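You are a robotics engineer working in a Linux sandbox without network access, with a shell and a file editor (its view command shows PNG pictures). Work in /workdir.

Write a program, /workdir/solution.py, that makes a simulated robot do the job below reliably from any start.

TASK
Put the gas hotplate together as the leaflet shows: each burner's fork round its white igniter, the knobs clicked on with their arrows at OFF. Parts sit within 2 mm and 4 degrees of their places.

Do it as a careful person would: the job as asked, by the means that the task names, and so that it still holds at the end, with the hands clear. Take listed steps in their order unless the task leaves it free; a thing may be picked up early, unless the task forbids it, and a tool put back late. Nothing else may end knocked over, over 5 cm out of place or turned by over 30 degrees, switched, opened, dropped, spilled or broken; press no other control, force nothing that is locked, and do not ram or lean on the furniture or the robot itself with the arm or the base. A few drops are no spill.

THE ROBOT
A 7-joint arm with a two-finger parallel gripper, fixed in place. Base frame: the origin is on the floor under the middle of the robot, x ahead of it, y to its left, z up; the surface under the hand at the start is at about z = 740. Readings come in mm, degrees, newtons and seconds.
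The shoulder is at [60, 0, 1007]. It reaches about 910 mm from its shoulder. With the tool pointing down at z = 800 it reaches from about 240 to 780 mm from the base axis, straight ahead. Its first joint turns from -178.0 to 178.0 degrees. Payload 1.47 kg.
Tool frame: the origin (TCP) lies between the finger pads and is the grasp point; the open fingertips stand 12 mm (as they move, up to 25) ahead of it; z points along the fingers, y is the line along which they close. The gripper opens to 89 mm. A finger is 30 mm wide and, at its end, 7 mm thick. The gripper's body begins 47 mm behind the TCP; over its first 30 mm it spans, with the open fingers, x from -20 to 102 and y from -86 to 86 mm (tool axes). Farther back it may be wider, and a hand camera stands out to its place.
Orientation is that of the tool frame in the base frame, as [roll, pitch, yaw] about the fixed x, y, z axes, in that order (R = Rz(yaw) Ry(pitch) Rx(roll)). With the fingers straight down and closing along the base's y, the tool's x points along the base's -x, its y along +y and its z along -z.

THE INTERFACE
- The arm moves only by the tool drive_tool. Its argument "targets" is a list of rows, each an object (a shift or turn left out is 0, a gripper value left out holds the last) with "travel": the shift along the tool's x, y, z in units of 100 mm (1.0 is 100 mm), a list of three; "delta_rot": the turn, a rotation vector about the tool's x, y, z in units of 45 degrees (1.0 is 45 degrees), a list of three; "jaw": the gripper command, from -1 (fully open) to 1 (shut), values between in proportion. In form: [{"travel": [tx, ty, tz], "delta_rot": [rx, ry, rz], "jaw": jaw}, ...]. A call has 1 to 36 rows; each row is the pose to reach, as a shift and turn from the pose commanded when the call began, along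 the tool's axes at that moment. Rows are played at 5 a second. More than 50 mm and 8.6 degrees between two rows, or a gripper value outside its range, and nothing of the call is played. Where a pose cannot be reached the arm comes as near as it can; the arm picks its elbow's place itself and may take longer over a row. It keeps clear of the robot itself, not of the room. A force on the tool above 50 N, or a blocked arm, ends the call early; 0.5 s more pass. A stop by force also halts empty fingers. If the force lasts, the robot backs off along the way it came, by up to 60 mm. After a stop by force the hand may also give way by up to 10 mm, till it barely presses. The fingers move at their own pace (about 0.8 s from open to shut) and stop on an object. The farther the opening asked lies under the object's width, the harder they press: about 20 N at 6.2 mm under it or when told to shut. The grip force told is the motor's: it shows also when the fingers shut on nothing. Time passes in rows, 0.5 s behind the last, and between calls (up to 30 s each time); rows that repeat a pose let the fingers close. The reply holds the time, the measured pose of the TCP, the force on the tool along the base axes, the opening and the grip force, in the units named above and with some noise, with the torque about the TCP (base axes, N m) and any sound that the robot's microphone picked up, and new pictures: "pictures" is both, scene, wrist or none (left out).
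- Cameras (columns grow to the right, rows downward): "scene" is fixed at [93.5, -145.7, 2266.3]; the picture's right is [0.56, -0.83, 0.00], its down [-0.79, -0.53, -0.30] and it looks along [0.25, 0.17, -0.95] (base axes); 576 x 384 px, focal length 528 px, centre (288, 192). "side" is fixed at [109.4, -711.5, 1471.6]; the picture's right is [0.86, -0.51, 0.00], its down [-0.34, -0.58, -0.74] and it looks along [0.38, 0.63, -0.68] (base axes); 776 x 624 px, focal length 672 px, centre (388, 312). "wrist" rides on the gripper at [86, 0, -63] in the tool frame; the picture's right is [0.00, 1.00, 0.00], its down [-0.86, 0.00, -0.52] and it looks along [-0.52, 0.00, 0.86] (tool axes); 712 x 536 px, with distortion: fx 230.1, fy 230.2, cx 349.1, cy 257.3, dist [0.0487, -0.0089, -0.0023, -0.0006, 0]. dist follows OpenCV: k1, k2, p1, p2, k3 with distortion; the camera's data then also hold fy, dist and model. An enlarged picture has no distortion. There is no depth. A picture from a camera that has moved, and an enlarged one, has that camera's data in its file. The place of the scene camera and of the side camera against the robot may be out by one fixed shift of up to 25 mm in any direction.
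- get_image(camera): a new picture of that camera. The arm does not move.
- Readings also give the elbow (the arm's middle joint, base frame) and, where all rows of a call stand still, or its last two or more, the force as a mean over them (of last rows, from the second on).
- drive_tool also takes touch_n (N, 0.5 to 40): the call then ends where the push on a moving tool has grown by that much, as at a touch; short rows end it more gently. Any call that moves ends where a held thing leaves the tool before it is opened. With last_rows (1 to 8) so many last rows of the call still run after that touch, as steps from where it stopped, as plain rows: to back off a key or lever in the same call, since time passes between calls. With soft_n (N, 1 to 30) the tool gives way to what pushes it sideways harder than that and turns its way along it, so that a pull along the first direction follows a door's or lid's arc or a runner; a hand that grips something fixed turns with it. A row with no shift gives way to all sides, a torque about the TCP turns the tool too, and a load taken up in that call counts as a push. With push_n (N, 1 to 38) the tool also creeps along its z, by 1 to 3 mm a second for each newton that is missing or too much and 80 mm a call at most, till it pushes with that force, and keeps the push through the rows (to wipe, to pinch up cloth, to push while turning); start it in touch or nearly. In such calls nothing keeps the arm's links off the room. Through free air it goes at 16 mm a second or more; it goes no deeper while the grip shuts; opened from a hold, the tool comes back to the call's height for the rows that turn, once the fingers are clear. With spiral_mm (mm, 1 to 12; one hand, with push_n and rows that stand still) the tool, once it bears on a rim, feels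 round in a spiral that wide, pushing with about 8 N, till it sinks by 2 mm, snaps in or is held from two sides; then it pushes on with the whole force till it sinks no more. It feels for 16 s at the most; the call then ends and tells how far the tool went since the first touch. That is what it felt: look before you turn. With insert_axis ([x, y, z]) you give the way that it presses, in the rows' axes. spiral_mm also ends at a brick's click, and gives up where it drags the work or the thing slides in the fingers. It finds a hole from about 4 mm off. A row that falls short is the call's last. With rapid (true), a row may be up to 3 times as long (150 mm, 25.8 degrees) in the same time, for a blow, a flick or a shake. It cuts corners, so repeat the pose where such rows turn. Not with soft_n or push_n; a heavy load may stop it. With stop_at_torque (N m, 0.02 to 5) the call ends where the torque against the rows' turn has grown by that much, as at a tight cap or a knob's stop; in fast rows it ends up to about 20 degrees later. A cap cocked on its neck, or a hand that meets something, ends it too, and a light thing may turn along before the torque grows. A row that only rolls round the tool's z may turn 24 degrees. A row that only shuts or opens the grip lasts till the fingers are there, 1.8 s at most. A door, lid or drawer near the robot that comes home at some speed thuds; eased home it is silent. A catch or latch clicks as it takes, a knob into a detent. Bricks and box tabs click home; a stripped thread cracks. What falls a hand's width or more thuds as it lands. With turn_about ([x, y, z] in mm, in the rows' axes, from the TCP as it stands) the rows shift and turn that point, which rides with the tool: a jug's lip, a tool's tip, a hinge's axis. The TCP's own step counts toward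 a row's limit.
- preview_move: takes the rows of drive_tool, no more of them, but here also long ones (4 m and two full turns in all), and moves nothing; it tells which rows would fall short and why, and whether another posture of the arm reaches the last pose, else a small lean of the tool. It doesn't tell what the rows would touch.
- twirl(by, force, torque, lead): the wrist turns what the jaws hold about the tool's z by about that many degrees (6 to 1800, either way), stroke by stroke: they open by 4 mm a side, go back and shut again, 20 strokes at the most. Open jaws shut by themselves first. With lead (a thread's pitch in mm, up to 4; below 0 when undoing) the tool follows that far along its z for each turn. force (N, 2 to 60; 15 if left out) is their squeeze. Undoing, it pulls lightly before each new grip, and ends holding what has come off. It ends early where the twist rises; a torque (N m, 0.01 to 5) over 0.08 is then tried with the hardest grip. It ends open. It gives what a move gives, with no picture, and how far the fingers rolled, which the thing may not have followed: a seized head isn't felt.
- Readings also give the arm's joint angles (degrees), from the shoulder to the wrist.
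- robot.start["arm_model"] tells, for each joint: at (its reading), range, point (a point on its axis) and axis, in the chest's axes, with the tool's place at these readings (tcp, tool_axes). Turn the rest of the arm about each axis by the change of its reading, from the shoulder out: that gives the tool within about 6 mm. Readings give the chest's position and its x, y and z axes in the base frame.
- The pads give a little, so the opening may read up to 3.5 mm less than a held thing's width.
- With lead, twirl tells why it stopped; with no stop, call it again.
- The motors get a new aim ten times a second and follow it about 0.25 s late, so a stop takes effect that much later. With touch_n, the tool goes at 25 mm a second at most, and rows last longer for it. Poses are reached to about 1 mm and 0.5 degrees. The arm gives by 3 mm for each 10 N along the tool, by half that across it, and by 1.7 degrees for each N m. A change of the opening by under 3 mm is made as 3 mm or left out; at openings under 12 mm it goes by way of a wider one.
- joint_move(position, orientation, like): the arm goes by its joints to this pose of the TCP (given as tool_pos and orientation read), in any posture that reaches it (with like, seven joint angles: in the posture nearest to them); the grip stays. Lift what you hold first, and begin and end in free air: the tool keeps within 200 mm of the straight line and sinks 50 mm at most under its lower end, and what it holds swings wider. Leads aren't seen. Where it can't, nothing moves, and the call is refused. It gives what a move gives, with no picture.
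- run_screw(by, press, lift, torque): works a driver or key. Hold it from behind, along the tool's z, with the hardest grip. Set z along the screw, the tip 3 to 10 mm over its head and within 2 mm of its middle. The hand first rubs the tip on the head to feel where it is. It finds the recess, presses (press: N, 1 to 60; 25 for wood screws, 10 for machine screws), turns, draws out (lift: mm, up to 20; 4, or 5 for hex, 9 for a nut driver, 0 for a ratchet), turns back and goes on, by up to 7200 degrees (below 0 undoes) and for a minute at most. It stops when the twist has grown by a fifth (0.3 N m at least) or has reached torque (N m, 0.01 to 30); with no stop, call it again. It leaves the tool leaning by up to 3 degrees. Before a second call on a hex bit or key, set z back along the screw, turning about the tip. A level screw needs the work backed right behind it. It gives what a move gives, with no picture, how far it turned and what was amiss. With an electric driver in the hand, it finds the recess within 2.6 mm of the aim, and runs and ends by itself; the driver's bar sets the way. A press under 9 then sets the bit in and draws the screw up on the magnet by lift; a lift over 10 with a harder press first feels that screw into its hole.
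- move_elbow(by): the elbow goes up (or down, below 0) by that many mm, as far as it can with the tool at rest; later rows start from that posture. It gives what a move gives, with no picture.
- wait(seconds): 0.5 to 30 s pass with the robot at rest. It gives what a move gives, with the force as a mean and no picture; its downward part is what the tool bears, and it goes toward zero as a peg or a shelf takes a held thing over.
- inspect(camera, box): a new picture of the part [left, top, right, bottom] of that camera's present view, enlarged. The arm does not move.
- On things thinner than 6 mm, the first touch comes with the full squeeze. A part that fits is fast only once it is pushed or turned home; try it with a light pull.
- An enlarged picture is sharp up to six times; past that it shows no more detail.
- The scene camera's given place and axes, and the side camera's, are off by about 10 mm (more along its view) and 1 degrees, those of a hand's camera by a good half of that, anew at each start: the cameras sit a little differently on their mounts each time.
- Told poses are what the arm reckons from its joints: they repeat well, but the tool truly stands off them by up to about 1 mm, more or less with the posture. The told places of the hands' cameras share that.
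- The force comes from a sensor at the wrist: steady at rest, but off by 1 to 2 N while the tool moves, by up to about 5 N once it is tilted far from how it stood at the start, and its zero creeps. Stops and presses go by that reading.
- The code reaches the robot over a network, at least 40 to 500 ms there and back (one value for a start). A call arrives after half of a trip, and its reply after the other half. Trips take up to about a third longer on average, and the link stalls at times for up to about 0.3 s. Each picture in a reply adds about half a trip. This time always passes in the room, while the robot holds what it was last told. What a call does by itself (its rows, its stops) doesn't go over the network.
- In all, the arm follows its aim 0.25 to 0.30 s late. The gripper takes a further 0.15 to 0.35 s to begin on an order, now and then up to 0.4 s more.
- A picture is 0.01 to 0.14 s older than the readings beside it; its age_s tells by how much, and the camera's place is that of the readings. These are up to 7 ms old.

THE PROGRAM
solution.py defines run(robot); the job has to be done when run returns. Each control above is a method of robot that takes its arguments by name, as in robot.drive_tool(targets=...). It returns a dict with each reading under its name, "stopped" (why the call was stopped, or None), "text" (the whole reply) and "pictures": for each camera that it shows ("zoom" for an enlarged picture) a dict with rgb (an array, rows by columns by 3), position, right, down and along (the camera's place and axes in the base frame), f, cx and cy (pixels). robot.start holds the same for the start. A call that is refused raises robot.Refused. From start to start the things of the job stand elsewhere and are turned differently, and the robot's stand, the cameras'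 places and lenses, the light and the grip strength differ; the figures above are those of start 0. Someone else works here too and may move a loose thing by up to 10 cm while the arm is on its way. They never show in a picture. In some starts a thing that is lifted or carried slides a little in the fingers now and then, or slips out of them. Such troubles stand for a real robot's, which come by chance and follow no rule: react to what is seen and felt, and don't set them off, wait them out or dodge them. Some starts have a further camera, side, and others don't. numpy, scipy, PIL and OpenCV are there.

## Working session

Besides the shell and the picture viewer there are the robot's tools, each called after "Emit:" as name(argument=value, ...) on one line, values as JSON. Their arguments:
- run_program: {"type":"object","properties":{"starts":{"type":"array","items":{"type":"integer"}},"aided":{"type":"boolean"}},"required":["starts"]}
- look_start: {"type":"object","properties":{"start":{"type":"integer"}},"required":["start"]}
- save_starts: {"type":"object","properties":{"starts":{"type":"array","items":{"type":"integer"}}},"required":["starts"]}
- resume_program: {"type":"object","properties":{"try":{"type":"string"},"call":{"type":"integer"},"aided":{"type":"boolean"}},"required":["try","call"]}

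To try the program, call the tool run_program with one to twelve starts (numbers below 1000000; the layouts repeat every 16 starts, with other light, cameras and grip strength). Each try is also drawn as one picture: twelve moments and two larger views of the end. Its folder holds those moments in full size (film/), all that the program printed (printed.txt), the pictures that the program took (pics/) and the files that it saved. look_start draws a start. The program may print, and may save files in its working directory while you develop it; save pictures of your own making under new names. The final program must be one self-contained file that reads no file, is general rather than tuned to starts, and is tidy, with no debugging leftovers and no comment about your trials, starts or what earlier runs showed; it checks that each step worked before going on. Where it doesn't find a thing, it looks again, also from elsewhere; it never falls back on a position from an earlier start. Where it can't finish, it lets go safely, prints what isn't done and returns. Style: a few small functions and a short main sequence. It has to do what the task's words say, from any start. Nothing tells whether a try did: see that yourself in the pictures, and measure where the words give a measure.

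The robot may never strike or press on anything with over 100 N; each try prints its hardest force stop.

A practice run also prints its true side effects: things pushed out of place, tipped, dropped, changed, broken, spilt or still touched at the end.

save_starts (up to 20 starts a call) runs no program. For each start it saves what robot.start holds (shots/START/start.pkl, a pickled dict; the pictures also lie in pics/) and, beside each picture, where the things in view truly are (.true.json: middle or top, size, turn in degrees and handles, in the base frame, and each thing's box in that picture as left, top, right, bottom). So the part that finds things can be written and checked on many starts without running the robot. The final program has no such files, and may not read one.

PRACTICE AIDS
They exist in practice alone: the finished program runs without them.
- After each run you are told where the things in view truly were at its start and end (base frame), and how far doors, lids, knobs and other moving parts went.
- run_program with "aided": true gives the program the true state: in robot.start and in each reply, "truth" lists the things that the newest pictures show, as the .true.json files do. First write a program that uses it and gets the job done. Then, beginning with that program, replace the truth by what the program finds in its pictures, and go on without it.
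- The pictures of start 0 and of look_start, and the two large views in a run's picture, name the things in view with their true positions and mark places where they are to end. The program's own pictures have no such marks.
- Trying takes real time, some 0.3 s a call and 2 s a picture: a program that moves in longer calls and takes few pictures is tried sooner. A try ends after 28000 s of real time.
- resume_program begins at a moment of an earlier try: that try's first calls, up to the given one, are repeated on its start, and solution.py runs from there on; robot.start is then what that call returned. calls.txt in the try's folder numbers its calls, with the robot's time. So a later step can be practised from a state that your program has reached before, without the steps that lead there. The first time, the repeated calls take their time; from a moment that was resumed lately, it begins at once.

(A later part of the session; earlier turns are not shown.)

```bash
cd /workdir && cat src/d_vision.py src/e_survey.py src/f_job.py
```

```text
# ---------------------------------------------------------------- measuring with the hand camera

class View:
    """An enlarged (and so undistorted) picture, with the pose of the hand that took it."""

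    def __init__(self, picture, eye):
        self.rgb = picture["rgb"].astype(np.float32)
        self.focal, self.centre = picture["f"], np.array([picture["cx"], picture["cy"]])
        self.eye, self.width = eye, eye.arm.width
        self.tool = told_pose(picture) @ inv(eye.told_mount)
        self.tool[:3, 3] = eye.arm.pose[:3, 3]
        bluish = self.rgb[(self.rgb[..., 2] > 1.2 * self.rgb[..., 0]) & (self.rgb[..., 2] > 60)]
        if len(bluish) > self.rgb[..., 0].size / 10:
            eye.table_colour = np.median(bluish, axis=0)
        self.table_colour = eye.table_colour

    @property
    def camera(self):
        return self.tool @ self.eye.mount

    def pixels(self, points):
        local = (points - self.camera[:3, 3]) @ self.camera[:3, :3]
        return self.centre + self.focal * local[..., :2] / np.maximum(local[..., 2:], 1)

    def sample(self, image, points, border=cv2.BORDER_CONSTANT):
        """What an image that is laid over the picture holds at a table of points."""
        return cv2.remap(image, self.pixels(points).astype(np.float32), None, cv2.INTER_LINEAR, borderMode=border)

    def colours(self, points, blur=0.8):
        """The colours at a table of points; blur is in pixels."""
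        return self.sample(cv2.GaussianBlur(self.rgb, (0, 0), blur), points, cv2.BORDER_REPLICATE)

    def unhidden(self):
        """An image that is 1 where the picture is not covered by the hand."""
        size = np.array(self.rgb.shape[1::-1])
        pixels = np.dstack(np.meshgrid(*[(np.arange(80) + 0.5) * length / 80 for length in size]))
        rays = np.insert((pixels - self.centre) / self.focal, 2, 1, axis=-1)
        return cv2.resize(np.float32(self.shows(apply(self.camera, 300 * rays))), size)

    def covered(self, points):
        """An image that is 1 where a cloud of points, some 3 mm apart, covers the picture."""
        image = np.zeros(self.rgb.shape[:2], np.float32)
        radii = 2.5 * self.focal / norm(points - self.camera[:3, 3], axis=1)
        for column, row, radius in np.c_[np.clip(self.pixels(points), -999, 9999), radii].round().astype(int).tolist():
            cv2.circle(image, (column, row), radius, 1, -1)
        return image

    def shows(self, points):
        """Which points lie in the picture and not behind the hand."""
        pixels = self.pixels(points)
        free = np.all((pixels > 4) & (pixels < np.array(self.rgb.shape[1::-1]) - 5), axis=-1)
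        lens = self.eye.mount[:3, 3]
        rays = (points - self.tool[:3, 3]) @ self.tool[:3, :3] - lens + 1e-9
        for low, high in hand_boxes(self.width):
            near, far = (low - 1.5 - lens) / rays, (high + 1.5 - lens) / rays
            enter, leave = np.minimum(near, far).max(axis=-1), np.maximum(near, far).min(axis=-1)
            free &= (enter > leave) | (enter > 1)
        return free

    def edges(self, shape, poses):
        """Where a shape's edges lie as seen from here, the directions across them, and which face the camera."""
        lens = apply(inv(poses), [self.camera[:3, 3]])
        above = np.where(lens[..., 2] > shape[:, 0, 2], 1, -1)
        across = unit(np.cross(shape[:, 0] - lens, shape[:, 4])) * above[..., None]
        outermost = np.einsum("nkd,...nd->...nk", shape[:, :4], across).argmax(axis=-1)
        return (apply(poses, shape[np.arange(len(shape)), outermost]), across @ np.swapaxes(poses[..., :3, :3], -1, -2),
                above * shape[:, 5, 1] >= 0)

    def contrast(self, points, across, shade, scale):
        """How strong an edge is at each of a table of points, between samples about scale mm to its sides."""
        pixel = norm(points.mean(axis=(0, 1)) - self.camera[:3, 3]) / self.focal
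        half = max(scale, 1.3 * pixel)
        beside = np.hstack([points - half * across, points + half * across])
        inner, outer = np.split(self.colours(beside, 0.6 * half / pixel), 2, axis=1)
        step = (inner - outer) * (0.8 + 80 / (15 + np.maximum(inner, outer).max(axis=-1, keepdims=True)))
        return norm(step, axis=-1) * (shade * step.sum(axis=-1) >= 0)


def told_pose(picture):
    pose = frame(*picture["position"])
    pose[:3, :3] = Rotation.from_matrix(np.c_[picture["right"], picture["down"], picture["along"]]).as_matrix()
    return pose


class Eye:
    """The hand camera. Its mount is its pose in the tool frame."""

    def __init__(self, robot, arm):
        self.robot, self.arm = robot, arm
        picture = robot.start["pictures"]["wrist"]
        self.lens = np.array([[picture["f"], 0, picture["cx"]], [0, picture.get("fy", picture["f"]), picture["cy"]], [0, 0, 1]])
        self.distortion = np.array(picture.get("dist", np.zeros(5)), float)
        self.size = np.array(picture["rgb"].shape[1::-1])
        self.mount = self.told_mount = inv(arm.pose) @ told_pose(picture)
        self.table_colour = np.array([90.0, 115.0, 150.0])

    def look(self, points=None):
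        """A picture that takes in these points, or the whole view."""
        middle = half = self.size / 2
        if points is not None:
            local = apply(inv(self.arm.pose @ self.mount), points)
            rays = np.clip(local / np.maximum(local[:, 2:], 1), -1.7, 1.7)
            pixels = cv2.projectPoints(rays, np.zeros(3), np.zeros(3), self.lens, self.distortion)[0][:, 0]
            low, high = np.clip(pixels.min(axis=0), 0, self.size), np.clip(pixels.max(axis=0), 0, self.size)
            half = half * np.clip(np.max((high - low) / self.size) * 1.1, 1 / 7, 1)
            middle = np.clip((low + high) / 2, half, self.size - half)
        box = np.r_[middle - half, middle + half].round().astype(int).tolist()
        return View(self.robot.inspect(camera="wrist", box=box)["pictures"]["zoom"], self)


def extent(shape, pose, margin):
    """Points round a shape, to frame a picture of it."""
    points = shape[:, :4].reshape(-1, 3)[::3]
    return apply(pose, np.vstack([points + margin * np.array(way) for way in ((1, 0, 0), (-1, 0, 0), (0, 1, 0), (0, -1, 0))]))


def edge_score(shape, views, poses, scale):
    """For each pose, how well the shape's edges fall on edges of the pictures."""
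    total = 0
    for view in views:
        points, _, facing = view.edges(shape, poses[0])
        seen = facing & view.shows(points)
        if seen.any():
            strength = view.contrast(*view.edges(shape[seen], poses)[:2], shape[seen, 5, 0], scale)
            total = total + np.sum(strength / (strength + 40), axis=1)
    return total + np.zeros(len(poses))


def search(shape, views, pose, spread, pivot):
    """The best pose within about a spread of this one, by random trials that close in."""
    random = np.random.default_rng(0)
    shape = shape[random.permutation(len(shape))[:220]]
    levers = norm(shape[:, 0] - pivot[:3, 3], axis=1).mean() * np.pi / 180
    reach = np.max(spread * [1, 1, 1, levers, levers, levers])
    trials, size = np.zeros((1, 6)), reach
    while True:
        trials = trials[np.arange(500) % len(trials)]
        trials[20:] += random.normal(size=(480, 6)) * np.minimum(spread, size / np.r_[1, 1, 1, levers, levers, levers])
        poses = pose @ pivot @ frames(trials) @ inv(pivot)
        score = edge_score(shape, views, poses, max(size / 3, 0.3)) - 0.5 * np.sum((trials / spread) ** 2, axis=1)
        trials = trials[np.argsort(-score)[:20]]
        if size < 0.5:
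            return pose @ pivot @ frames(trials[0]) @ inv(pivot)
        size *= 0.55


def edge_offsets(shape, view, pose, reach):
    """For each edge sample in view: its place, the direction across it, the way to the picture's edge, a weight."""
    points, across, facing = view.edges(shape, pose)
    seen = facing & view.shows(points)
    points, across, ways = points[seen], across[seen], np.linspace(-reach, reach, 31)
    if not seen.any():
        return points, across, np.zeros(0), np.zeros(0)
    strength = view.contrast(points[:, None] + ways[:, None] * across[:, None], across[:, None], shape[seen, 5, :1], reach / 8)
    left, mid, right = strength[:, :-2], strength[:, 1:-1], strength[:, 2:]
    peaks = mid * (mid >= left) * (mid > right)
    rows, best = np.arange(len(points)), np.argmax(peaks * np.exp(-(ways[1:-1] / reach) ** 2), axis=1)
    left, mid, right, peak = (a[rows, best] for a in (left, mid, right, peaks))
    fraction = np.clip(0.5 * (right - left) / np.maximum(2 * mid - left - right, 1e-6), -1, 1)
    return points, across, ways[best + 1] + fraction * (ways[1] - ways[0]), peak ** 2 / (peak ** 2 + 15 ** 2)


def motion_rows(points, across, pose):
    """How far edges move across themselves for small shifts and turns about a pose."""
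    across = across @ pose[:3, :3]
    return np.hstack([across, np.radians(np.cross(apply(inv(pose), points), across))])


def robust_step(rows, offsets, weights, scale, spread, so_far):
    """The change that best closes the offsets, ignoring stray ones; the total change is expected within spread."""
    step = np.zeros(len(spread))
    for _ in range(6):
        weight = weights / (1 + ((offsets - rows @ step) / scale) ** 2) / 0.6 ** 2
        step = np.linalg.solve((rows.T * weight) @ rows + np.diag(spread ** -2.0),
                               (rows.T * weight) @ offsets - so_far / spread ** 2)
    return step


def fit(shape, views, pose, spread, pivot=np.eye(4)):
    """A shape's pose, and the share of its edges that the pictures confirm.

    spread tells how far off the given pose may be: three shifts and three turns, in the pivot's frame."""
    spread = np.maximum(spread, 1e-3)
    found = search(shape, views, pose, spread, pivot)
    for reach in (1.5, 1.0, 0.8, 0.8):
        points, across, offsets, weights = map(np.concatenate, zip(*[edge_offsets(shape, v, found, reach) for v in views]))
        rows = motion_rows(points, across, found @ pivot)
        step = robust_step(rows, offsets, weights, reach / 4, spread, values_of(inv(pose @ pivot) @ found @ pivot))
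        found = found @ pivot @ frames(step) @ inv(pivot)
    confirmed = np.sum(weights * (abs(offsets - rows @ step) < 0.4))
    return found, confirmed / max(len(weights), len(shape) / 4)


def calibrate(eye, views, base):
    """Fits the camera's mount and the hotplate's pose together to views of its two plates."""
    spread, start = np.array([50, 50, 20, 0.05, 0.05, 20, 8, 8, 8, 1.5, 1.5, 1.5]), base
    for reach in (14, 10, 6, 4, 2.5, 1.5, 1.2):
        rows, offsets, weights = [], [], []
        for view in views:
            points, across, offset, weight = edge_offsets(PLATE_EDGES, view, base, reach)
            rows.append(np.hstack([motion_rows(points, across, base), -motion_rows(points, across, view.camera)]))
            offsets.append(offset)
            weights.append(weight)
        rows, offsets, weights = map(np.concatenate, (rows, offsets, weights))
        so_far = np.r_[values_of(inv(start) @ base), values_of(inv(eye.told_mount) @ eye.mount)]
        step = robust_step(rows, offsets, weights, reach / 2.5, spread, so_far)
        base, eye.mount = base @ frames(step[:6]), eye.mount @ frames(step[6:])
    return base, np.mean(weights * (abs(offsets - rows @ step) < 0.8))


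# ---------------------------------------------------------------- finding things on the table
# A map is an array over the table, with a row for each y and a column for each x.

CELL = 2
LEAFLET_SLOPE = 2.5
CORNER = np.array([100, -860])
MAP = CORNER + CELL * np.dstack(np.meshgrid(np.arange(510), np.arange(860))).astype(float)


def cells(points):
    """The maps' column and row under each point."""
    return np.clip(np.rint((points[..., :2] - CORNER) / CELL), 0, np.array(MAP.shape[1::-1]) - 1).astype(np.int32)


def ramp(values, zero, one):
    return np.clip((values - zero) / (one - zero), 0, 1)


def tints(colours):
    """How much colours, given as shares of the table's, look like the table and like each kind of part."""
    red, green, blue = np.moveaxis(colours, -1, 0)
    warmth, yellowness = (red - blue) / (red + blue + 0.1), (green - blue) / (green + blue + 0.1)
    neutral, redness = ramp(warmth, 0.45, 0.33), ramp((red - 2 * green + blue) / (red + green + 0.1), 0.13, 0.25)
    return {"table": ramp(warmth, 0.1, 0.06) * ramp(green, 0.3, 0.5),
            "white": ramp(warmth + 0.15 * (green - 1), 0.05, 0.11) * ramp(green, 0.45, 0.65) * neutral,
            "cream": ramp(warmth, 0.1, 0.16) * ramp(green, 1, 1.25) * neutral,
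            "black": ramp(green + 0.27 * ramp(warmth, 0.12, 0.02), 0.65, 0.4) * neutral,
            "brass": ramp(yellowness, 0.18, 0.27) * (1 - redness) * ramp(green, 0.25, 0.45),
            "red": redness}


def tint_maps(views, height):
    """Maps of the tints at this height, with the uneven light taken out; 0 where no picture reaches."""
    points = np.dstack([MAP, np.full(MAP.shape[:2], height)])
    total, weights, coarse = 1e-6, 1e-6, points[2::5, 2::5]
    for view in views:
        weight = view.shows(coarse) * unit(coarse - view.camera[:3, 3])[..., 2] ** 6
        weight = cv2.resize(cv2.erode(weight, np.ones((3, 3))), MAP.shape[1::-1])[..., None]
        total, weights = total + weight * view.colours(points, 0.5) / view.table_colour, weights + weight
    colours = np.float32(total / weights)
    bare = np.float32((colours[..., :1] < 1.25 * colours[..., 2:]) & (abs(colours[..., 1:2] - 1.05) < 0.35))
    table = (cv2.blur(colours * bare, (70, 70)) + 0.02) / (cv2.blur(bare, (70, 70))[..., None] + 0.02)
    return {name: tint * (weights[..., 0] > 1e-4) for name, tint in tints(colours / table).items()}


def match(inside, outside, depth, size, period):
    """The place and turn at which an outline best has one map inside it and the other round it, and its score.

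    depth tells for points (x, y) how far inside the outline they lie."""
    steps = np.arange(-(size // CELL) - 8, size // CELL + 9) * CELL
    grid = np.dstack([*np.meshgrid(steps, steps), np.zeros((len(steps),) * 2)])
    best = -1, None
    for turn in range(0, period or 1, 4):
        inward = depth((grid @ spin(turn)[:3, :3])[..., :2])
        score = 1
        for layer, zone in ((inside, inward > 0), (outside, (inward < -4) & (inward > -12))):
            score = score * cv2.filter2D(np.float32(layer), -1, np.float32(zone / zone.sum()))
        _, peak, _, (column, row) = cv2.minMaxLoc(score)
        if peak > best[0]:
            best = peak, frame(*MAP[row, column], 0, 0, 0, turn)
    return best


def deck_depth(points):
    """How far points lie inside the hotplate's bare top."""
    low, high = np.array(OUTLINE[0]), np.array(OUTLINE[2])
    rim = np.minimum(points - low, high - points).min(axis=-1)
    return np.min([rim] + [norm(points - at, axis=-1) - radius for at, radius in PLATES], axis=0)


def find_hotplate(views, height):
    cream = tint_maps(views, height)["cream"]
    score, pose = match(cream, 1 - cream, deck_depth, 400, 360)
    if score < 0.5:
        raise Trouble("the hotplate is not to be seen")
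    return raised(pose, height)


def find_part(part, views, floor, free):
    """Where a part lies on a surface, looked for where the map free is set. None if it is not there."""
    looks = tint_maps(views, floor + part.face)
    inside = np.maximum(looks[part.colour], 0.35 * (1 - looks["table"])) * free
    outside = (1 - looks[part.colour] + looks["table"]) / 2
    score, pose = match(inside, outside, part.depth, int(part.radii[1] * 1.5), part.period % 360)
    return raised(pose, floor) if score > 0.4 else None


def table_and_leaflet(views, base):
    """A map of the table's top round the hotplate, and one of how high the leaflet stands over it."""
    blue = tint_maps(views, base[2, 3] - DECK)["table"] > 0.5
    blue = cv2.morphologyEx(np.uint8(blue), cv2.MORPH_OPEN, np.ones((15, 15)))
    top = cv2.fillConvexPoly(np.zeros_like(blue), cv2.convexHull(cv2.findNonZero(blue)), 1)
    cv2.fillConvexPoly(top, cells(apply(base, np.c_[OUTLINE, np.zeros(4)])), 0)
    paper = cv2.morphologyEx(top & ~blue, cv2.MORPH_OPEN, np.ones((110, 15)))
    paper[MAP[..., 0] < base[0, 3] + 200] = 0
    behind = np.maximum.accumulate(cv2.dilate(paper, np.ones((15, 9))), axis=1)
    return top & ~behind, np.minimum(np.cumsum(behind, axis=1) * CELL * LEAFLET_SLOPE, 400)


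# ---------------------------------------------------------------- moving about

TABLE = 740
CLEARANCE = 16
SAG = 0.13      # a load may droop by this share of its distance from the fingers


def depth_in(heights, points):
    """How deep points lie under a map of heights."""
    column, row = np.moveaxis(cells(points), -1, 0)
    return heights[row, column] - points[..., 2]


class Job:
    """What is known of the hotplate, its parts and the table, and what the hand holds."""

    def __init__(self, robot):
        self.arm = Arm(robot)
        self.eye = Eye(robot, self.arm)
        self.parts = leaflet_parts()
        self.base = None        # the hotplate's pose
        self.floor = TABLE
        self.table = self.leaflet = np.zeros(MAP.shape[:2])
        self.load = None        # the part in the fingers
        self.held = None        # its pose in the tool frame
        self.random = np.random.default_rng(0)

    def seat(self, part):
        return self.base @ frame(*part.seat)

    def nearest_seat(self, part):
        """The part's seat, turned as nearly like the part as its shape allows."""
        turn = heading(inv(self.seat(part)) @ part.pose)
        return self.seat(part) @ spin(turn - wrap(turn, part.period) if part.period else turn)

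    def is_within(self, part, shift, turn):
        """Whether a part lies level on its seat, within this shift and turn."""
        error = values_of(inv(self.nearest_seat(part)) @ part.pose)
        return norm(error[:2]) < shift and abs(error[2]) < 2.5 and norm(error[3:5]) < 3 and abs(error[5]) < turn

    def is_at_seat(self, part, pose):
        return norm((pose - self.seat(part))[:3, 3]) < 10

    def on_table(self, points):
        column, row = np.moveaxis(cells(points), -1, 0)
        return self.table[row, column].all()

    def hotplate_cells(self):
        return cells(apply(self.base, np.c_[OUTLINE, np.zeros(4)]))

    def heights(self, margin, leave_out=()):
        """A map of how high things stand within a margin of each place."""
        if self.base is None:
            return np.full(MAP.shape[:2], TABLE + DECK + 100.0)
        heights = np.full(MAP.shape[:2], self.floor, np.float32)
        cv2.fillConvexPoly(heights, self.hotplate_cells(), self.floor + DECK)
        fittings = [(*at, top) for places, top in ((IGNITERS, 37), ([LARGE, SMALL] + STEMS, 18), (SOCKETS, 6)) for at in places]
        points = np.vstack([apply(self.base, fittings)] + [apply(part.pose, part.points) for part in self.parts
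                                                           if part.pose is not None and part not in leave_out])
        np.maximum.at(heights, tuple(cells(points).T[::-1]), points[:, 2])
        round_patch = cv2.getStructuringElement(cv2.MORPH_ELLIPSE, (2 * (margin // CELL) + 1,) * 2)
        return np.maximum(cv2.dilate(heights, round_patch), self.floor + self.leaflet)


def swing_room(job):
    """How much higher than other loads the load is kept over the hotplate: a grate may yet swing down."""
    return max(60 - 1.3 * lean(job.arm.pose @ job.held), 0) if job.load.period == 90 else 0


def travel(job, goal, opening=None):
    """Takes the hand, with what it holds, up, over everything on the way and within reach, and down to the goal."""
    arm = job.arm
    points, heights = hand_points(max(arm.width, opening or 0)), job.heights(24, [job.load])
    if job.load:
        load = apply(job.held, job.load.points)
        points = np.vstack([points, load + SAG * norm(load[:, :2], axis=1, keepdims=True) * UP])
        heights += swing_room(job) * (heights - job.leaflet > job.floor + DECK - 1)
    path = np.array([arm.aim] + arm.path(goal, 28))
    apart = abs(np.subtract.outer(np.arange(len(path)), np.arange(len(path))))
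    wrists = wrist_of(raised(path, 50))
    inward = np.max(1.2 * (norm(wrists, axis=1) - 625) - 12 * apart, axis=1).clip(0, 12 * apart[[0, -1]].min(axis=0))
    path[:, :2, 3] -= inward[:, None] * unit(wrists[:, :2])
    needs = np.maximum(depth_in(heights, apply(path, points)).max(axis=1) + CLEARANCE, 0)
    lifts = np.max(needs - 25 * np.maximum(apart - 1, 0), axis=1)
    path = [raised(pose, lift) for pose, lift in zip(path, lifts)]
    arm.insist(arm.follow(between(arm.aim, path[0], 25) + path + between(path[-1], goal, 25) + [goal] * 2, opening))


def untwist(job):
    """Goes up into free air, and there back to the arm's plain posture."""
    angle = np.radians(bearing(job.arm.aim))
    rest = SHOULDER + (420 * np.cos(angle), 420 * np.sin(angle), 60)
    travel(job, frame(*rest - job.arm.aim[:3, 3]) @ job.arm.aim)
    job.arm.untwist(hand_pose(rest))
```

```bash
cd /workdir && cat src/g_find.py src/g_hunt.py
```

```text
# ---------------------------------------------------------------- looking

SURE = 1.1      # one picture is proof enough that a part is seated, if it shows it this near its seat


def look_over_table(job, offset):
    side = np.sign(bearing(job.arm.pose)) or 1
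    views = []
    for angle in np.radians(np.array([50, 25, 0, -25, -50]) * side + offset):
        travel(job, hand_pose(SHOULDER + (420 * np.cos(angle), 420 * np.sin(angle), 55), 0, 35), WIDEST)
        views.append(job.eye.look())
    return views


def look_at(job, spot, points, distance, rolls):
    """Pictures of some points from above a spot, one for each roll of the hand, which waits there for the next."""
    tilts, farther = np.reshape(np.meshgrid(TILTS, (0, 60, 120, 200)), (2, -1))
    poses = np.array([[hand_pose(spot, 0, tilt) @ spin(roll) @ frame(-25, 0, -distance - more) for roll in rolls]
                      for tilt, more in zip(tilts, farther)])
    for pose in poses[np.argmin(strain(poses).max(axis=1) + 0.5 * tilts + farther)]:
        travel(job, pose, WIDEST)
        yield job.eye.look(points)


def square(spot, reach):
    return spot + reach * np.array([(x, y, 0) for x in (-1, 1) for y in (-1, 1)])


def look_round(job, spot, reach, distance):
    """Pictures from three sides of all that lies within reach of a spot."""
    rolls = [-65, 0, 65] if wrist_roll(job.arm.aim) < 0 else [65, 0, -65]
    return list(look_at(job, spot, square(spot, reach), distance, rolls))


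def measure_hotplate(job, views):
    """Finds the hotplate and calibrates the hand camera on it."""
    base, views = find_hotplate(views, TABLE + DECK), []
    for at, height, roll, tilt in ((LARGE, 140, -110, 0), (LARGE, 160, 0, 32), (LARGE, 150, 55, -20),
                                   (SMALL, 150, 110, 20), (SMALL, 130, 0, 0), (SMALL, 150, -55, -20)):
        travel(job, hand_pose(apply(base, [(*at, height)])[0], roll, tilt))
        views.append(job.eye.look(extent(PLATE_EDGES, base, 15)))
    base, quality = calibrate(job.eye, views, base)
    if quality < 0.7:
        raise Trouble("the hotplate could not be measured")
    job.base, job.floor = base, base[2, 3] - DECK


def check_hotplate(job):
    """Measures the hotplate again by its sockets and stems. If it has been shifted, so has all that sits on it."""
    fittings, views = apply(job.base, np.insert(SOCKETS + STEMS, 2, 0, axis=1)), []
    for (at, _), roll in zip(PLATES, (-60, 60)):
        spot = apply(job.base, [(at[0], -40, 0)])[0]
        travel(job, hand_pose(spot + 170 * UP, roll), WIDEST)
        views += [job.eye.look(square(fitting, 30)) for fitting in fittings if norm(fitting - spot) < 175]
    middle = frame(*np.mean(SOCKETS + STEMS, axis=0))
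    base, quality = max((fit(FITTING_EDGES, views, job.base, (size, size, 0, 0, 0, size / 4), middle) for size in (2, 9)),
                        key=lambda found: found[1])
    if quality > 0.3 and norm(apply(base @ inv(job.base), fittings) - fittings, axis=1).max() > 0.9:
        for part in job.parts:
            if part.done:
                part.pose = base @ inv(job.base) @ part.pose
        job.base = base


def anchored(job, view, part):
    """A picture just taken, with its place set right against the hotplate by the sockets nearest to a part's seat."""
    sockets = sorted(SOCKETS, key=lambda at: norm(np.subtract(at, part.seat[:2])))[:4]
    views = [job.eye.look(square(socket, 30)) for socket in apply(job.base, np.insert(sockets, 2, 0, axis=1))]
    base, quality = fit(FITTING_EDGES, views, job.base, (2, 2, 1, 0, 0, 0.5), frame(*np.mean(sockets, axis=0)))
    if quality > 0.35:
        view.tool = job.base @ inv(base) @ view.tool
    return view


def find_parts(job, views):
    """Notes where the loose parts lie on the table, largest first."""
    job.table, job.leaflet = table_and_leaflet(views, job.base)
    free = job.table.copy()
    for part in sorted(job.parts, key=lambda part: -part.radii[1]):
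        part.pose = find_part(part, views, job.floor, free)
        part.lost = part.pose is None
        if not part.lost and part.period != 90:
            cv2.circle(free, cells(part.pose[:3, 3]), int(part.radii[1] + 6) // CELL, 0, -1)


def best_fit(part, views, guesses, spreads, pivot=np.eye(4), least=0.33):
    """The pose that the pictures confirm best, of those near the guesses. Earlier spreads are preferred."""
    fits = [(*fit(part.shape, views, guess, spread, pivot), rank) for guess in guesses for rank, spread in enumerate(spreads)]
    pose, quality, _ = max(fits, key=lambda found: found[1] - 0.04 * found[2])
    if quality < least:
        raise Trouble(f"the {part.name} is not where it should be")
    return pose


def levelled(part, pose):
    """A pose turned about the part's middle till it is level, top up or top down."""
    level = spin(heading(pose)) @ frame(0, 0, 0, 0, 180 * (lean(pose) > 90))
    return frame(*(pose @ part.middle)[:3, 3]) @ level @ inv(part.middle)


def grounded(job, part, pose, reach):
    """A pose brought on to the table or the hotplate's top, if it is within reach of one."""
    height = apply(pose, part.points)[:, 2].min() - job.floor
    gap = min(height, height - DECK, key=abs)
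    return raised(pose, -gap) if abs(gap) < reach or height < 0 else pose


def settled(job, part, pose):
    """A measured pose brought to rest: no deeper than the part's seat, or level and on the ground where it is nearly so."""
    if job.is_at_seat(part, pose):
        sunk = (job.seat(part) - pose)[2, 3]
        return raised(pose, sunk) if 0 < sunk < 4 else pose
    level = levelled(part, pose)
    points = apply(level, part.points)
    is_level = abs(points - apply(pose, part.points)).max() < 2.5 or points[:, 2].min() < job.floor
    return grounded(job, part, level if is_level else pose, 4)


def measure(job, part, *spreads):
    """Takes a picture of a part that lies about where it is thought to, and notes its true pose."""
    view = job.eye.look(extent(part.shape, part.pose, 16))
    part.pose = best_fit(part, [view], [part.pose], spreads)


def measure_turn(job, part):
    """Looks at a part from above to see how it is turned."""
    view, = look_at(job, part.pose[:3, 3], extent(part.shape, part.pose, 26), 125, [0])
    part.pose = best_fit(part, [view], [part.pose @ spin(turn) for turn in range(0, 360, 24)], [(4, 4, 0.3, 0, 0, 10)])


def measure_seated(job, part):
    """Notes the true pose of a part that should be on its seat. In doubt, it is looked at from three sides."""
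    guess, spot, turn = part.pose, (part.pose @ part.middle)[:3, 3], 2 * bool(part.period)
    spreads = (1.5, 1.5, 1.5, 2, 2, turn), (4, 4, 2.5, 6, 6, 2 * turn)
    views = [anchored(job, view, part) for view in look_at(job, spot, extent(part.shape, guess, 16), 130, [0])]
    with suppress(Trouble):
        part.pose = settled(job, part, best_fit(part, views, [guess], spreads, least=0.42))
        if job.is_within(part, SURE, 2):
            return
    views += [anchored(job, view, part) for view in look_at(job, spot, extent(part.shape, guess, 16), 130, [-65, 65])]
    part.pose = settled(job, part, best_fit(part, views, [guess], spreads))


def measure_load(job):
    """Notes how the part sits in the fingers; it may have slid or swung in them."""
    part = job.load
    view = job.eye.look(extent(part.shape, job.arm.pose @ job.held, 14))
    turn = 2 if part.period else 0.5
    spreads = (2, 0.7, 1.5, 2, 4, turn), (3, 0.7, 5, 6, 6, turn), (3, 0.7, 3, 2, 16, turn)
    swings = (0, -44, -22, 22, 44) if part.period == 90 else (0,)
    guesses = [view.tool @ job.held @ pinch(job) @ frame(0, 0, 0, 0, swing) @ inv(pinch(job)) for swing in swings]
    job.held = inv(view.tool) @ best_fit(part, [view], guesses, spreads, pinch(job))


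def pinch(job):
    """Where the load turns between the pads, as a pose in its frame. A grate turns about the end of the bar held."""
    pose = inv(job.held) @ frame(0, 0, tip_depth(job.arm.width) - 8)
    if job.load.period == 90:
        pose[:3, 3] = *34 * np.round(unit(pose[:2, 3])), 62
    return pose


# ---------------------------------------------------------------- hunting for a part that may lie anyhow

def metal_layer(view, colours, deck):
    """Where metal shows: it is a little warmer than the table even where it mirrors it, and bluer than the deck."""
    red, green, blue = np.moveaxis(colours, -1, 0)
    warmth = cv2.GaussianBlur((red - blue) / (red + blue + 0.1), (0, 0), 1.3)
    table = np.float32((warmth < 0.08) & (green > 0.4))
    excess = warmth - cv2.blur(warmth * table, (201, 201)) / (cv2.blur(table, (201, 201)) + 0.02)
    mirroring = ramp(excess, 0.01, 0.04) * ramp(warmth, 0.16, 0.11) * ramp(green, 0.4, 0.55)
    layer, seen = np.maximum(tints(colours)["white"], 0.6 * mirroring), view.shows(deck)
    if seen.sum() > 50:
        blueness = (blue - green) / (blue + green + 0.1)
        layer *= ramp(blueness - np.percentile(view.sample(blueness, deck)[seen], 40), 0.012, 0.035)
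    return layer


def colour_layers(job, part, views):
    """For each picture an image of two layers: where the part's colour shows, and where anything can show.

    The colour counts less on the leaflet and on other things that are known to have it."""
    deck = np.mgrid[-120:340:3, -194:116:3, 0:1].reshape(3, -1).T
    deck, depth = apply(job.base, deck), deck_depth(deck[:, :2])
    bare, leaflet = deck[None, depth > 10][:, ::9], np.insert(MAP[job.leaflet > 30], 2, job.floor, axis=1)
    known = [deck[depth < (-1 if part.colour == "black" else -99)]]
    known += [apply(other.pose, other.points) for other in job.parts
              if other.colour == part.colour and other is not part and not other.lost]
    layers = []
    for view in views:
        colours = cv2.GaussianBlur(view.rgb, (0, 0), 0.7) / np.float32(view.table_colour)
        layer = metal_layer(view, colours, bare) if part.colour == "white" else tints(colours)[part.colour]
        layer = layer * (1 - 0.6 * view.covered(np.vstack(known))) * (1 - 0.8 * view.covered(leaflet))
        layers.append(np.float32(np.dstack([layer, np.ones_like(layer)]) * view.unhidden()[..., None]))
    return layers


def likeness(part, poses, views, layers, scale):
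    """For each pose, how well the part's colour fills its outline in the pictures, and ends there all round."""
    random = np.random.default_rng(0)
    outline = random.permutation(part.shape[part.shape[:, 5, 1] == BOTH])[:48]
    outline = outline[np.argsort(np.arctan2(outline[:, 0, 0], outline[:, 0, 1]))]
    face = apply(poses, random.permutation(part.face_points)[:32])
    total = 0
    for view, layer in zip(views, layers):
        rays = poses[:, :3, 3] - view.camera[:3, 3]
        pixel = np.median(norm(rays, axis=1)) / view.focal
        half = max(scale, 1.3 * pixel)
        layer = cv2.GaussianBlur(layer, (0, 0), 0.5 * half / pixel)
        points, across, _ = view.edges(outline, poses)
        fill, inner, outer = (view.sample(layer, at) for at in (face, points - half * across, points + half * across))
        strength = view.contrast(points, across, 0, half)
        edge = strength / (strength + 40)
        rim = np.sqrt(inner[..., 0] * edge) * np.maximum(outer[..., 1] - outer[..., 0], edge * outer[..., 1])
        all_round = np.prod(rim.reshape(len(poses), 6, -1).mean(axis=2) + 0.1, axis=1) ** (1 / 6) - 0.1
        breadth = np.minimum(abs(np.sum(unit(rays) * poses[:, :3, 2], axis=1)) + part.face / part.radii[1] / 2, 1)
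        total = total + (np.sqrt(fill[..., 0].mean(axis=1) * breadth) * np.maximum(all_round, 0)) ** 1.5
    return total ** (1 / 1.5)


def resting(part, poses, heights, where):
    """Near 1 for poses within a map in which a part neither floats nor sticks in other things."""
    column, row = cells((poses @ part.middle)[:, :3, 3]).T
    depth = depth_in(heights, apply(poses, part.points[::len(part.points) // 90]))
    floats, sticks = np.maximum(-depth.max(axis=1) - 4, 0), np.mean(np.clip(depth - 3, 0, 15), axis=1)
    return where[row, column] / (1 + (floats / 12) ** 2 + (sticks / 3) ** 2)


def first_guesses(part, views, layers, heights, where, random):
    """Poses that bring some point of a part to where its colour shows. Most lie about flat, either way up."""
    spots = np.c_[MAP[where], heights[where]][random.integers(np.count_nonzero(where), size=(600, 600))]
    spots[..., 2] += random.uniform(size=(600, 600)) ** 2 * (part.radii[1] * 1.5 + 20)
    seen = np.sum([view.sample(layer, spots) for view, layer in zip(views, layers)], axis=0).reshape(-1, 2)
    odds = np.float64(seen[:, 0] / (seen[:, 1] + 1)) ** 4 + 1e-12
    count = 16000
    spots = random.choice(spots.reshape(-1, 3), count, p=odds / odds.sum())
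    tips = random.choice([0, 0, 0, 180, 180], count) + random.normal(size=count) * random.choice([2, 25, 60], count)
    poses = np.tile(np.eye(4), (count, 1, 1))
    angles = np.c_[random.uniform(0, 360, count), tips, random.uniform(0, 360, count)]
    poses[:, :3, :3] = Rotation.from_euler("zxz", angles, degrees=True).as_matrix()
    poses[:, :3, 3] = spots - apply(poses, random.choice(part.face_points, (count, 1)))[:, 0]
    return poses


def distinct(part, poses, scores, count):
    """The best of these poses, but few that are alike, or that crowd in one place."""
    order = np.argsort(-scores)
    middles = (poses @ part.middle)[:, :2, 3] / np.sqrt(part.radii[1])
    kinds = np.c_[middles / 2, poses[:, :3, 2] * 0.9].round()
    order = order[np.sort(np.unique(kinds[order], axis=0, return_index=True)[1])[:1000]]
    crowd = np.tril(norm(middles[order] - middles[order, None], axis=-1) < 5).sum(axis=1)
    return order[np.argsort(-scores[order] / (crowd + 6))[:count]]


def hunt(job, part, views, where):
    """The likeliest poses of a part within a map, best first, by random trials that close in."""
    layers, heights = colour_layers(job, part, views), job.heights(2, [part])
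    poses = first_guesses(part, views, layers, heights, where, job.random)
    for step, count in ((1, 300), (0.8, 200), (0.6, 120), (0.5, 80), (0.4, 50), (0.3, 30), (0.2, 20), (0.12, 20), (0, 20)):
        size = step * np.sqrt(part.radii[1])
        scores = likeness(part, poses, views, layers, np.clip(size, 1, 4)) * resting(part, poses, heights, where)
        best = distinct(part, poses, scores, count)
        if step == 0:
            return poses[best], scores[best]
        moves = job.random.normal(size=(4000, 6)) * size * np.r_[1, 1, 1, [70 / part.radii[1]] * 3]
        moves[:, 5] *= job.random.choice([1, 8], 4000)
        moves[:len(best)] = 0
        poses = poses[best][np.arange(4000) % len(best)] @ part.middle @ frames(moves) @ inv(part.middle)


def teeth(part, view, pose):
    """How clearly a flame ring's teeth show where they should; 1 if they face away."""
    facing = unit(view.camera[:3, 3] - pose[:3, 3]) @ pose[:3, 2]
    angle, radius = np.radians(np.arange(0, 360, 0.5)), part.radii[1] - 1
    rim = apply(pose, [np.c_[radius * np.cos(angle), radius * np.sin(angle), 0 * angle + part.face - 3 * (1 - facing)]])
    ripple = abs(np.fft.rfft(np.log(view.colours(rim)[0, :, 0] + 20)))[11:60].max() / 360
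    return np.clip(ripple / 0.06, 0.3, 3) if facing > -0.5 else 1


def support(part, views, pose):
    """By how much the edges that the pictures confirm outweigh the others. A flame ring's teeth count as well."""
    _, _, offsets, weights = map(np.concatenate, zip(*[edge_offsets(part.shape, view, pose, 0.8) for view in views]))
    total = np.sum(weights * (abs(offsets) < 0.4) - 0.3)
    return total * np.mean([teeth(part, view, pose) for view in views]) if part.colour == "brass" else total


def identify(job, part, views, where):
    """A part's pose from close pictures, whichever way up and round it lies, and how sure that is."""
    spread = (2.5, 2.5, 2.5, 6, 6, 8 * bool(part.period))
    waist = frame(0, 0, np.mean(part.shape[part.shape[:, 5, 1] == BOTH, :4, 2]))
    flip = waist @ frame(0, 0, 0, 0, 180) @ inv(waist)
    layers, heights = colour_layers(job, part, views), job.heights(2, [part])

    def rated(guesses):
        poses, qualities = map(np.array, zip(*[fit(part.shape, views, guess, spread, part.middle) for guess in guesses]))
        ratings = qualities * np.sqrt(likeness(part, poses, views, layers, 1) * resting(part, poses, heights, where))
        return poses[ratings.argmax()], ratings.max()

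    guesses = hunt(job, part, views, where)[0][:4]
    pose, _ = rated([*guesses, *guesses @ flip, guesses[0] if part.pose is None else part.pose])
    turns = range(0, 360, 20) if part.period == 360 else [0]
    sides = [rated([guess @ spin(turn) for guess in (side, grounded(job, part, levelled(part, side), 7)) for turn in turns])
             for side in (pose, pose @ flip)]
    return max(sides, key=lambda found: support(part, views, found[0]) * (1 + 0.1 * found[0][2, 2]))


def likely_spots(job, part, views, where):
    """Three places at which a part may lie, well apart if there are so many."""
    spots = []
    for spot in (hunt(job, part, views, where)[0] @ part.middle)[:, :3, 3]:
        if all(norm(spot - other) > part.radii[1] / 2 + 25 for other in spots):
            spots.append(spot)
    return (spots * 3)[:3]


def spots_to_search(job, part, where):
    """Places to look at for a lost part: where it was last, round there, then all over the table.

    Each comes with the rating that the best find so far must have to end the search."""
    if part.pose is not None:
        spot = (part.pose @ part.middle)[:3, 3]
        spot[2] += min(depth_in(job.heights(30, [part]), spot) + part.face / 2, 0)
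        yield spot, 0.55
        with suppress(Trouble):
            views = look_round(job, np.r_[spot[:2], job.floor + DECK / 2], part.radii[1] + 170, 210)
            yield from zip(likely_spots(job, part, views, where), (0.5, 0.5, 0.45))
    for enough in (0.38, 0.31, 0.24):
        views = look_over_table(job, job.random.uniform(-12, 12))
        yield from zip(likely_spots(job, part, views, where), (0.5, 0.5, enough))


def find_again(job, part):
    """Looks for a lost part and measures it, however it lies."""
    where = cv2.erode(cv2.fillConvexPoly(job.table.copy(), job.hotplate_cells(), 1), np.ones((5, 5))) > 0
    finds, reach = [(None, 0)], part.radii[1]
    for spot, enough in spots_to_search(job, part, where):
        near = where & (norm(MAP - spot[:2], axis=-1) < reach + 50)
        if near.any():
            with suppress(Trouble):
                finds.append(identify(job, part, look_round(job, spot, reach + 25, 125), near))
        pose, rating = max(finds, key=lambda found: found[1])
        if rating > enough:
            part.pose, part.lost = settled(job, part, pose), False
            return
    part.steps += 10        # so long a search is not worth many repeats
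    raise Trouble(f"the {part.name} is not to be seen")
```

```bash
cd /workdir && cat src/h_handle.py src/i_main.py
```

```text
# ---------------------------------------------------------------- handling the parts

PLAY = 10        # the fingers open this much wider than a part
EMPTY = 0.7      # under this opening they hold nothing


def clash(job, tools, width, leave_out):
    """How much the open hand, at these poses, runs into other things or comes near them."""
    spots = apply(tools, hand_points(width + PLAY))
    return sum(weight * np.clip(depth_in(job.heights(margin, leave_out), spots) + 2, 0, 10).sum(axis=-1)
               for margin, weight in ((4, 1), (12, 0.1)))


def grip_costs(job, part, tools, width, leave_out):
    """How awkward tool poses are for taking or leaving a part. Each mishap adds some chance to the choice."""
    costs = strain(tools) + strain(raised(tools, 70)) + clash(job, tools, width, leave_out) + 0.03 * abs(wrist_roll(tools))
    return costs + job.random.uniform(0, 2 * max(part.steps - 3, 0), costs.shape)


def plan(job, part, start, end, lifted=True):
    """The grip that suits the arm best at both ends of a move, the part's pose at the end, and the cost.

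    Knobs, and parts that are held off their middle, are lifted only with the fingers about upright."""
    options = raised(grips(part, lifted), part.gap * job.is_at_seat(part, start))
    stack = [other for other in job.parts if other.done and other.seat[:2] == part.seat[:2]]
    taking = grip_costs(job, part, start @ options, part.width, [part])
    putting = grip_costs(job, part, end @ options, part.width, stack + [part])
    total = taking[:, None] + putting + 0.7 * TILTS
    if lifted and (any(part.hold[:2]) or part.colour == "red"):
        total += TILTS ** 2 / (2 if part.period == 90 else 6)
    if part.period == 360 or not lifted:
        total[~np.eye(len(taking), dtype=bool)] = np.inf
    first, last, side, tilt = np.unravel_index(total.argmin(), total.shape)
    grip, end_grip = options[[first, last], side, tilt]
    return grip, end @ end_grip @ inv(grip), total.min()


def drawn_back(tool, by):
    """A tool pose moved upward in the plane of the pads."""
    return frame(*by * unit(UP - tool[:3, 1] * tool[2, 1])) @ tool


def pick_up(job, part, grip, width):
    arm, turn = job.arm, 3 * bool(part.period)
    travel(job, drawn_back(part.pose @ grip, 60), width + PLAY)
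    measure(job, part, (3, 3, 0.5, 0, 0, turn), (12, 12, 0.5, 0, 0, 3 * turn))
    tool = part.pose @ grip
    if not (arm.go(drawn_back(tool, 24), step=20) and arm.go(tool, step=3, touch_n=5)):
        if norm((arm.pose - tool)[:3, 3]) > 2.5:
            raise Trouble(f"the fingers met something on their way to the {part.name}")
        arm.go(raised(arm.aim, 1.5))
    arm.set_fingers(0)
    if not max(width - 4.5, EMPTY) < arm.width < width + 4:
        raise Trouble(f"the fingers did not close on the {part.name}")
    centring = frame(0, -(inv(arm.pose) @ tool)[1, 3])
    job.load, job.held, arm.heard = part, centring @ inv(arm.pose) @ part.pose, ""


def lift_clear(job):
    """Lifts a wide load, watching how it sags, until all of it hangs free."""
    heights = job.heights(6, [job.load])
    for _ in range(4):
        job.arm.insist(job.arm.go(raised(job.arm.aim, 45), step=10))
        measure_load(job)
        if depth_in(heights, apply(job.arm.pose @ job.held, job.load.points)).max() < -8:
            return


def let_go(job):
    """Opens the fingers and draws them clear: upward, or backward from a part that will topple towards them."""
    arm = job.arm
    opening, clear = max(arm.width + (job.load.release if job.load else 7), 14), drawn_back(arm.aim, 60)
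    if job.load:
        job.load.pose = arm.pose @ job.held
        if lean(job.load.pose) > 30 and arm.width > EMPTY and job.load.period != 90:
            opening, clear = arm.width + 20, arm.aim @ frame(0, 0, -80)
    job.load = None
    arm.set_fingers(opening)
    arm.follow(between(arm.aim, clear, 12) + [clear] * 2)


def headroom(job, tools):
    """By how much the hand, drawn back or not, and the forearm, which lies low behind a level hand, clear all things."""
    hand = hand_points(WIDEST)
    hand = depth_in(job.heights(20, [job.load]), apply(tools, np.vstack([hand, hand[-125:] - 80 * UP])))
    forearm = SHOULDER + wrist_of(tools)[:, None] * np.linspace(1, 0.5, 6)[:, None] - 60 * UP
    return -np.hstack([hand, depth_in(job.heights(110, [job.load]), forearm)]).max(axis=1)


def free_place(job):
    """The tool's pose for leaving the load on a free spot of the table, as nearly upright as the hand allows."""
    part, count = job.load, 6000
    room = cv2.distanceTransform(np.uint8(job.table & (job.heights(0, [part]) < job.floor + 1)), cv2.DIST_L2, 3) * CELL
    odds = np.minimum(np.float64(room), part.radii[1] + 50).ravel() ** 4
    spots = job.random.choice(len(odds), count, p=odds / odds.sum())
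    middles = np.insert(MAP.reshape(-1, 2)[spots], 2, job.floor, axis=1)
    rolls, tilts = job.random.uniform((-130, -20), (130, 85), (count, 2)).T
    tools = np.array(list(map(hand_pose, middles, rolls, tilts)))
    tools[:, :3, 3] += middles - (tools @ job.held @ part.middle)[:, :3, 3]
    load = apply(tools @ job.held, part.points[::5])
    lifts = np.maximum(depth_in(job.heights(6, [part]), load).max(axis=1), 2 - headroom(job, tools))
    tools[:, 2, 3] += lifts
    drops = load[..., 2].min(axis=1) + lifts - job.floor
    cramp = np.maximum(part.radii[1] + 70 - room.ravel()[spots], 0)
    leans = lean(tools @ job.held)
    costs = leans + 3 * np.maximum(leans - 68, 0) + drops + cramp / 2
    return tools[np.argmin(costs + strain(tools) + strain(raised(tools, 120)))]


def put_down(job):
    """Puts what is still in the fingers on the table, and lets go."""
    arm = job.arm
    if job.load and arm.width > EMPTY:
        way = 200
        with suppress(Trouble):
            travel(job, raised(free_place(job), 100))
            arm.raise_elbow()
            arm.touches(raised(arm.aim, CLEARANCE - 100), step=5, touch_n=12)
            way = CLEARANCE + 2
        if arm.width > EMPTY:
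            arm.go(raised(arm.aim, -way), step=3, touch_n=4)
    let_go(job)


def turning_grip(job, part):
    """The grip on a part's waist from which the hand can best turn it upright."""
    width, tilts = part.waist[3], np.radians(range(-20, 66, 5))
    choices = []
    for aside, bite in ((-8, 2), (0, 3), (8, 2), (-7, 5), (0, 6), (7, 5), (0, 9)):
        options = waist_grips(part, aside, bite)
        lowest = apply(part.pose @ options, hand_points(width + PLAY))[..., 2].min(axis=1)
        options = options[(lean(part.pose @ options) > 120) & (lowest > job.floor + 0.5)]
        inside = apply(inv(options), part.points)
        fouling = sum(np.all((inside > low) & (inside < high), axis=-1).sum(axis=1) for low, high in hand_boxes(width + PLAY / 2))
        upright = np.clip(options[:, 2, :3] @ [np.sin(tilts), 0 * tilts, -np.cos(tilts)], -1, 1).max(axis=1)
        costs = grip_costs(job, part, part.pose @ options, width, [part]) + 10 * fouling + np.degrees(np.arccos(upright))
        choices += zip(costs - 2 * bite, options)
    if not choices:
        raise Trouble(f"the {part.name} offers no hold")
    return min(choices, key=lambda choice: choice[0])[1]


def lies_badly(job, part):
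    """Whether a part lies so that its usual hold cannot well be taken."""
    return lean(part.pose) > 50 or (part.radii[1] < 60 and clash(job, part.pose @ grips(part), part.width, [part]).min() > 100)


def set_aside(job, part):
    """Takes a part, however it lies, and lays it on the table with its top up, or nearer to that."""
    if lies_badly(job, part):
        pick_up(job, part, turning_grip(job, part), part.waist[3])
    else:
        pick_up(job, part, plan(job, part, part.pose, job.seat(part))[0], part.width)
    if part.radii[1] > 60:
        lift_clear(job)
    put_down(job)
    part.lost = True


def handy_place(job, part):
    """A place to which the part can slide freely, and from which it is easily taken to its seat."""
    heights, outline = job.heights(14, [part]), part.points * (1, 1, 0)
    shifts = [(0, 0)] + [way * np.array([np.cos(angle), np.sin(angle)]) for way in (40, 80, 120, 160, 200)
                         for angle in np.radians(bearing(part.pose) + 180 + np.array([-40, -20, 0, 20, 40]))]
    places = []
    for shift in shifts:
        swept = apply(np.array([frame(*share * np.array(shift)) for share in np.linspace(0.2, 1, 6)]) @ part.pose, outline)
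        if not any(shift) or (depth_in(heights, swept).max() < 4 and job.on_table(swept)):
            places += [frame(*shift) @ part.pose @ spin(turn) for turn in ((0, 90) if part.colour == "red" else (0,))]
    return min(places, key=lambda place: plan(job, part, place, job.seat(part))[2] + 0.1 * norm(place[:2, 3] - part.pose[:2, 3]))


def make_handy(job, part):
    """Slides a part nearer, or turns it, if the arm cannot well take it to its seat as it lies on the table."""
    if part.pose[2, 3] > job.floor + 4 or lean(part.pose) > 4 or plan(job, part, part.pose, job.seat(part))[2] < 50:
        return
    place = handy_place(job, part)
    if not np.allclose(place, part.pose):
        grip, place, _ = plan(job, part, part.pose, place, lifted=False)
        pick_up(job, part, grip, part.width)
        job.arm.follow(job.arm.path(raised(place, 1) @ inv(job.held), 10))
        let_go(job)
        measure(job, part, (4, 4, 0.5, 0, 0, 4 * bool(part.period)))


def landing(job, place, share=1):
    """The load's pose as it first meets its place: a grate may hang askew, and then lands on its far feet."""
    if job.load.period != 90:
        return place
    pose, side = job.arm.pose @ job.held, np.round(unit(pinch(job)[:2, 3]))
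    sag = np.degrees(np.arcsin(pose[2, :2] @ side))
    feet = frame(*-side * (job.load.radii[1] + 1), 4)
    return place @ feet @ frame(0, 0, 0, *share * sag * np.cross([*side, 0], UP)) @ inv(feet)


def swing_level(job, place):
    """Sets a hanging grate's far feet into their sockets, then lowers its near side while it turns in the fingers."""
    arm, shares = job.arm, np.linspace(1, 0, 16)
    poses = np.array([landing(job, place, share) for share in shares])
    spots = (poses @ pinch(job))[:, :3, 3]
    tool = poses[0] @ inv(job.held)
    arm.go(raised(tool, -2), step=2, touch_n=3)
    slack = np.clip(arm.aim[2, 3] - tool[2, 3], 0, 3)
    tools = np.array([frame(*spot - spots[0] + share * slack * UP) @ tool for spot, share in zip(spots, shares)])
    arm.follow(tools, touch_n=18)
    reached = norm(tools[:, :3, 3] - arm.pose[:3, 3], axis=1).argmin()
    job.held = inv(tools[reached]) @ poses[reached]
    measure_load(job)


def offset_from(job, place):
    """How far the load is beside a place, and how far over it."""
    shift = (inv(place) @ job.arm.pose @ job.held)[:3, 3]
    return norm(shift[:2]), shift[2] - job.load.gap


def lower_on_to(job, place):
    """Lowers the load from over its place, by touch. Tells whether it has come to bear there."""
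    arm = job.arm
    if arm.touches(raised(landing(job, place), job.load.entry + 2) @ inv(job.held), step=5, touch_n=8):
        return False
    for _ in range(2):
        if lean(landing(job, place)) > 2.5:
            swing_level(job, place)
    if lean(landing(job, place)) > 5:
        return False
    if arm.touches(raised(place, -4) @ inv(job.held), step=2, touch_n=4) and offset_from(job, place)[1] > 4:
        arm.play([arm.aim] * 2, push_n=6, spiral_mm=3, insert_axis=(-UP @ arm.aim[:3, :3]).tolist())
    if arm.width < EMPTY:
        raise Trouble(f"the {job.load.name} slipped out")
    return max(offset_from(job, place)) < 4 or "snap" in arm.heard


def carry_to(job, place):
    part, part.clicked = job.load, False
    for attempt in range(3):
        if part.radii[1] > 60 and (attempt == 0 or part.period == 90):
            lift_clear(job)
        travel(job, raised(landing(job, place), part.entry + 16 + 1.3 * swing_room(job)) @ inv(job.held))
        measure_load(job)
        if lower_on_to(job, place):
            return
    raise Trouble(f"the {part.name} does not go on to its seat")


def press_home(job):
    arm = job.arm
    for force in (30, 40):
        arm.go(raised(arm.aim, -24), step=2, touch_n=force)
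        job.load.clicked |= "snap" in arm.heard
        if job.load.clicked:
            return
    raise Trouble("the knob does not click on")


# ---------------------------------------------------------------- the job

MOST_STEPS = 25


def is_seated(job, part):
    """A part is held to less than the allowed 2 mm while it is still easy to better."""
    if part.colour == "red":
        return part.clicked and job.is_within(part, 3, 3)
    grated = any(other.done and other.period == 90 and other.seat[:2] == part.seat[:2] for other in job.parts)
    return job.is_within(part, min(1.15 + 0.15 * part.steps + 0.4 * grated, 2), 3)


def is_covered(job, part):
    return np.mean(depth_in(job.heights(2, [part]), apply(part.pose, part.face_points)) > 2) > 0.3


def review(job):
    """Looks whether the parts that show on the hotplate are still on their seats."""
    for part in sorted(job.parts, key=lambda part: part.seat[1::-1]):
        if part.done and not is_covered(job, part):
            try:
                measure_seated(job, part)
            except Trouble:
                part.lost = True
            part.done = not part.lost and is_seated(job, part)


def in_the_way(job, part):
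    """The later parts that have to come off before a part can be brought on to its seat."""
    if part.lost:
        return []
    later = [other for other in job.parts[job.parts.index(part) + 1:] if other.pose is not None]
    if job.is_within(part, 4, 12) and not is_covered(job, part):
        later = [other for other in later if other.period == 90 and part.radii[1] > 60]
    return [other for other in later if other.pose[2, 3] > job.floor + DECK / 2
            and norm((other.pose - job.seat(part))[:2, 3]) < other.radii[1] + part.radii[1]]


def put_on(job, part):
    """Takes a part to its seat, or shifts it there if it is nearly there; then measures where it has come to rest."""
    nearly = job.is_within(part, 4, 12)
    if not nearly:
        make_handy(job, part)
    grip, place, _ = plan(job, part, part.pose, job.nearest_seat(part) if nearly else job.seat(part), lifted=not nearly)
    shift = place @ inv(part.pose)
    pick_up(job, part, grip, part.width)
    if nearly:
        job.arm.go(shift @ part.pose @ inv(job.held), step=1, touch_n=8)
    else:
        carry_to(job, place)
    if part.colour == "red":
        press_home(job)
    let_go(job)
    part.pose = place
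    measure_seated(job, part)


def advance(job, part, blocks):
    """One step with a part: finding it, taking it out of the way, turning it upright or putting it on."""
    if job.arm.is_twisted() or part.lost:
        untwist(job)
    if part.period == 360 and part.steps == 1 and not part.lost:
        measure_turn(job, part)
    if part.lost:
        check_hotplate(job)
        find_again(job, part)
        review(job)
    elif blocks or (lies_badly(job, part) and not job.is_within(part, 4, 12)):
        set_aside(job, part)
    else:
        put_on(job, part)
    part.done = not part.lost and is_seated(job, part)


def assemble(job, parts):
    """Works on the first of these parts that is not on its seat, until there is none."""
    while part := next((part for part in parts if not part.done), None):
        blockers = in_the_way(job, part)
        part = [part, *blockers][-1]
        part.steps, part.done = part.steps + 1, False
        if part.steps > MOST_STEPS:
            raise Trouble(f"the {part.name} could not be put on")
        try:
            advance(job, part, bool(blockers))
            if all(part.done for part in parts):
                review(job)
        except Trouble as trouble:
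            print(f"Trying again: {trouble}")
            part.lost, part.done = True, False
            put_down(job)


def survey(job):
    for offset in (0, 12, -12):
        with suppress(Trouble):
            views = look_over_table(job, offset)
            measure_hotplate(job, views)
            return find_parts(job, views)
    raise Trouble("the hotplate was not found")


def run(robot):
    job = Job(robot)
    try:
        survey(job)
        assemble(job, job.parts[:10])       # the burners are checked before the grates cover them
        assemble(job, job.parts)
        print("The hotplate is put together.")
    except Trouble as trouble:
        print(f"Stopped: {trouble}. Not in place:", ", ".join(part.name for part in job.parts if not part.done))
    with suppress(Trouble):
        put_down(job)
```

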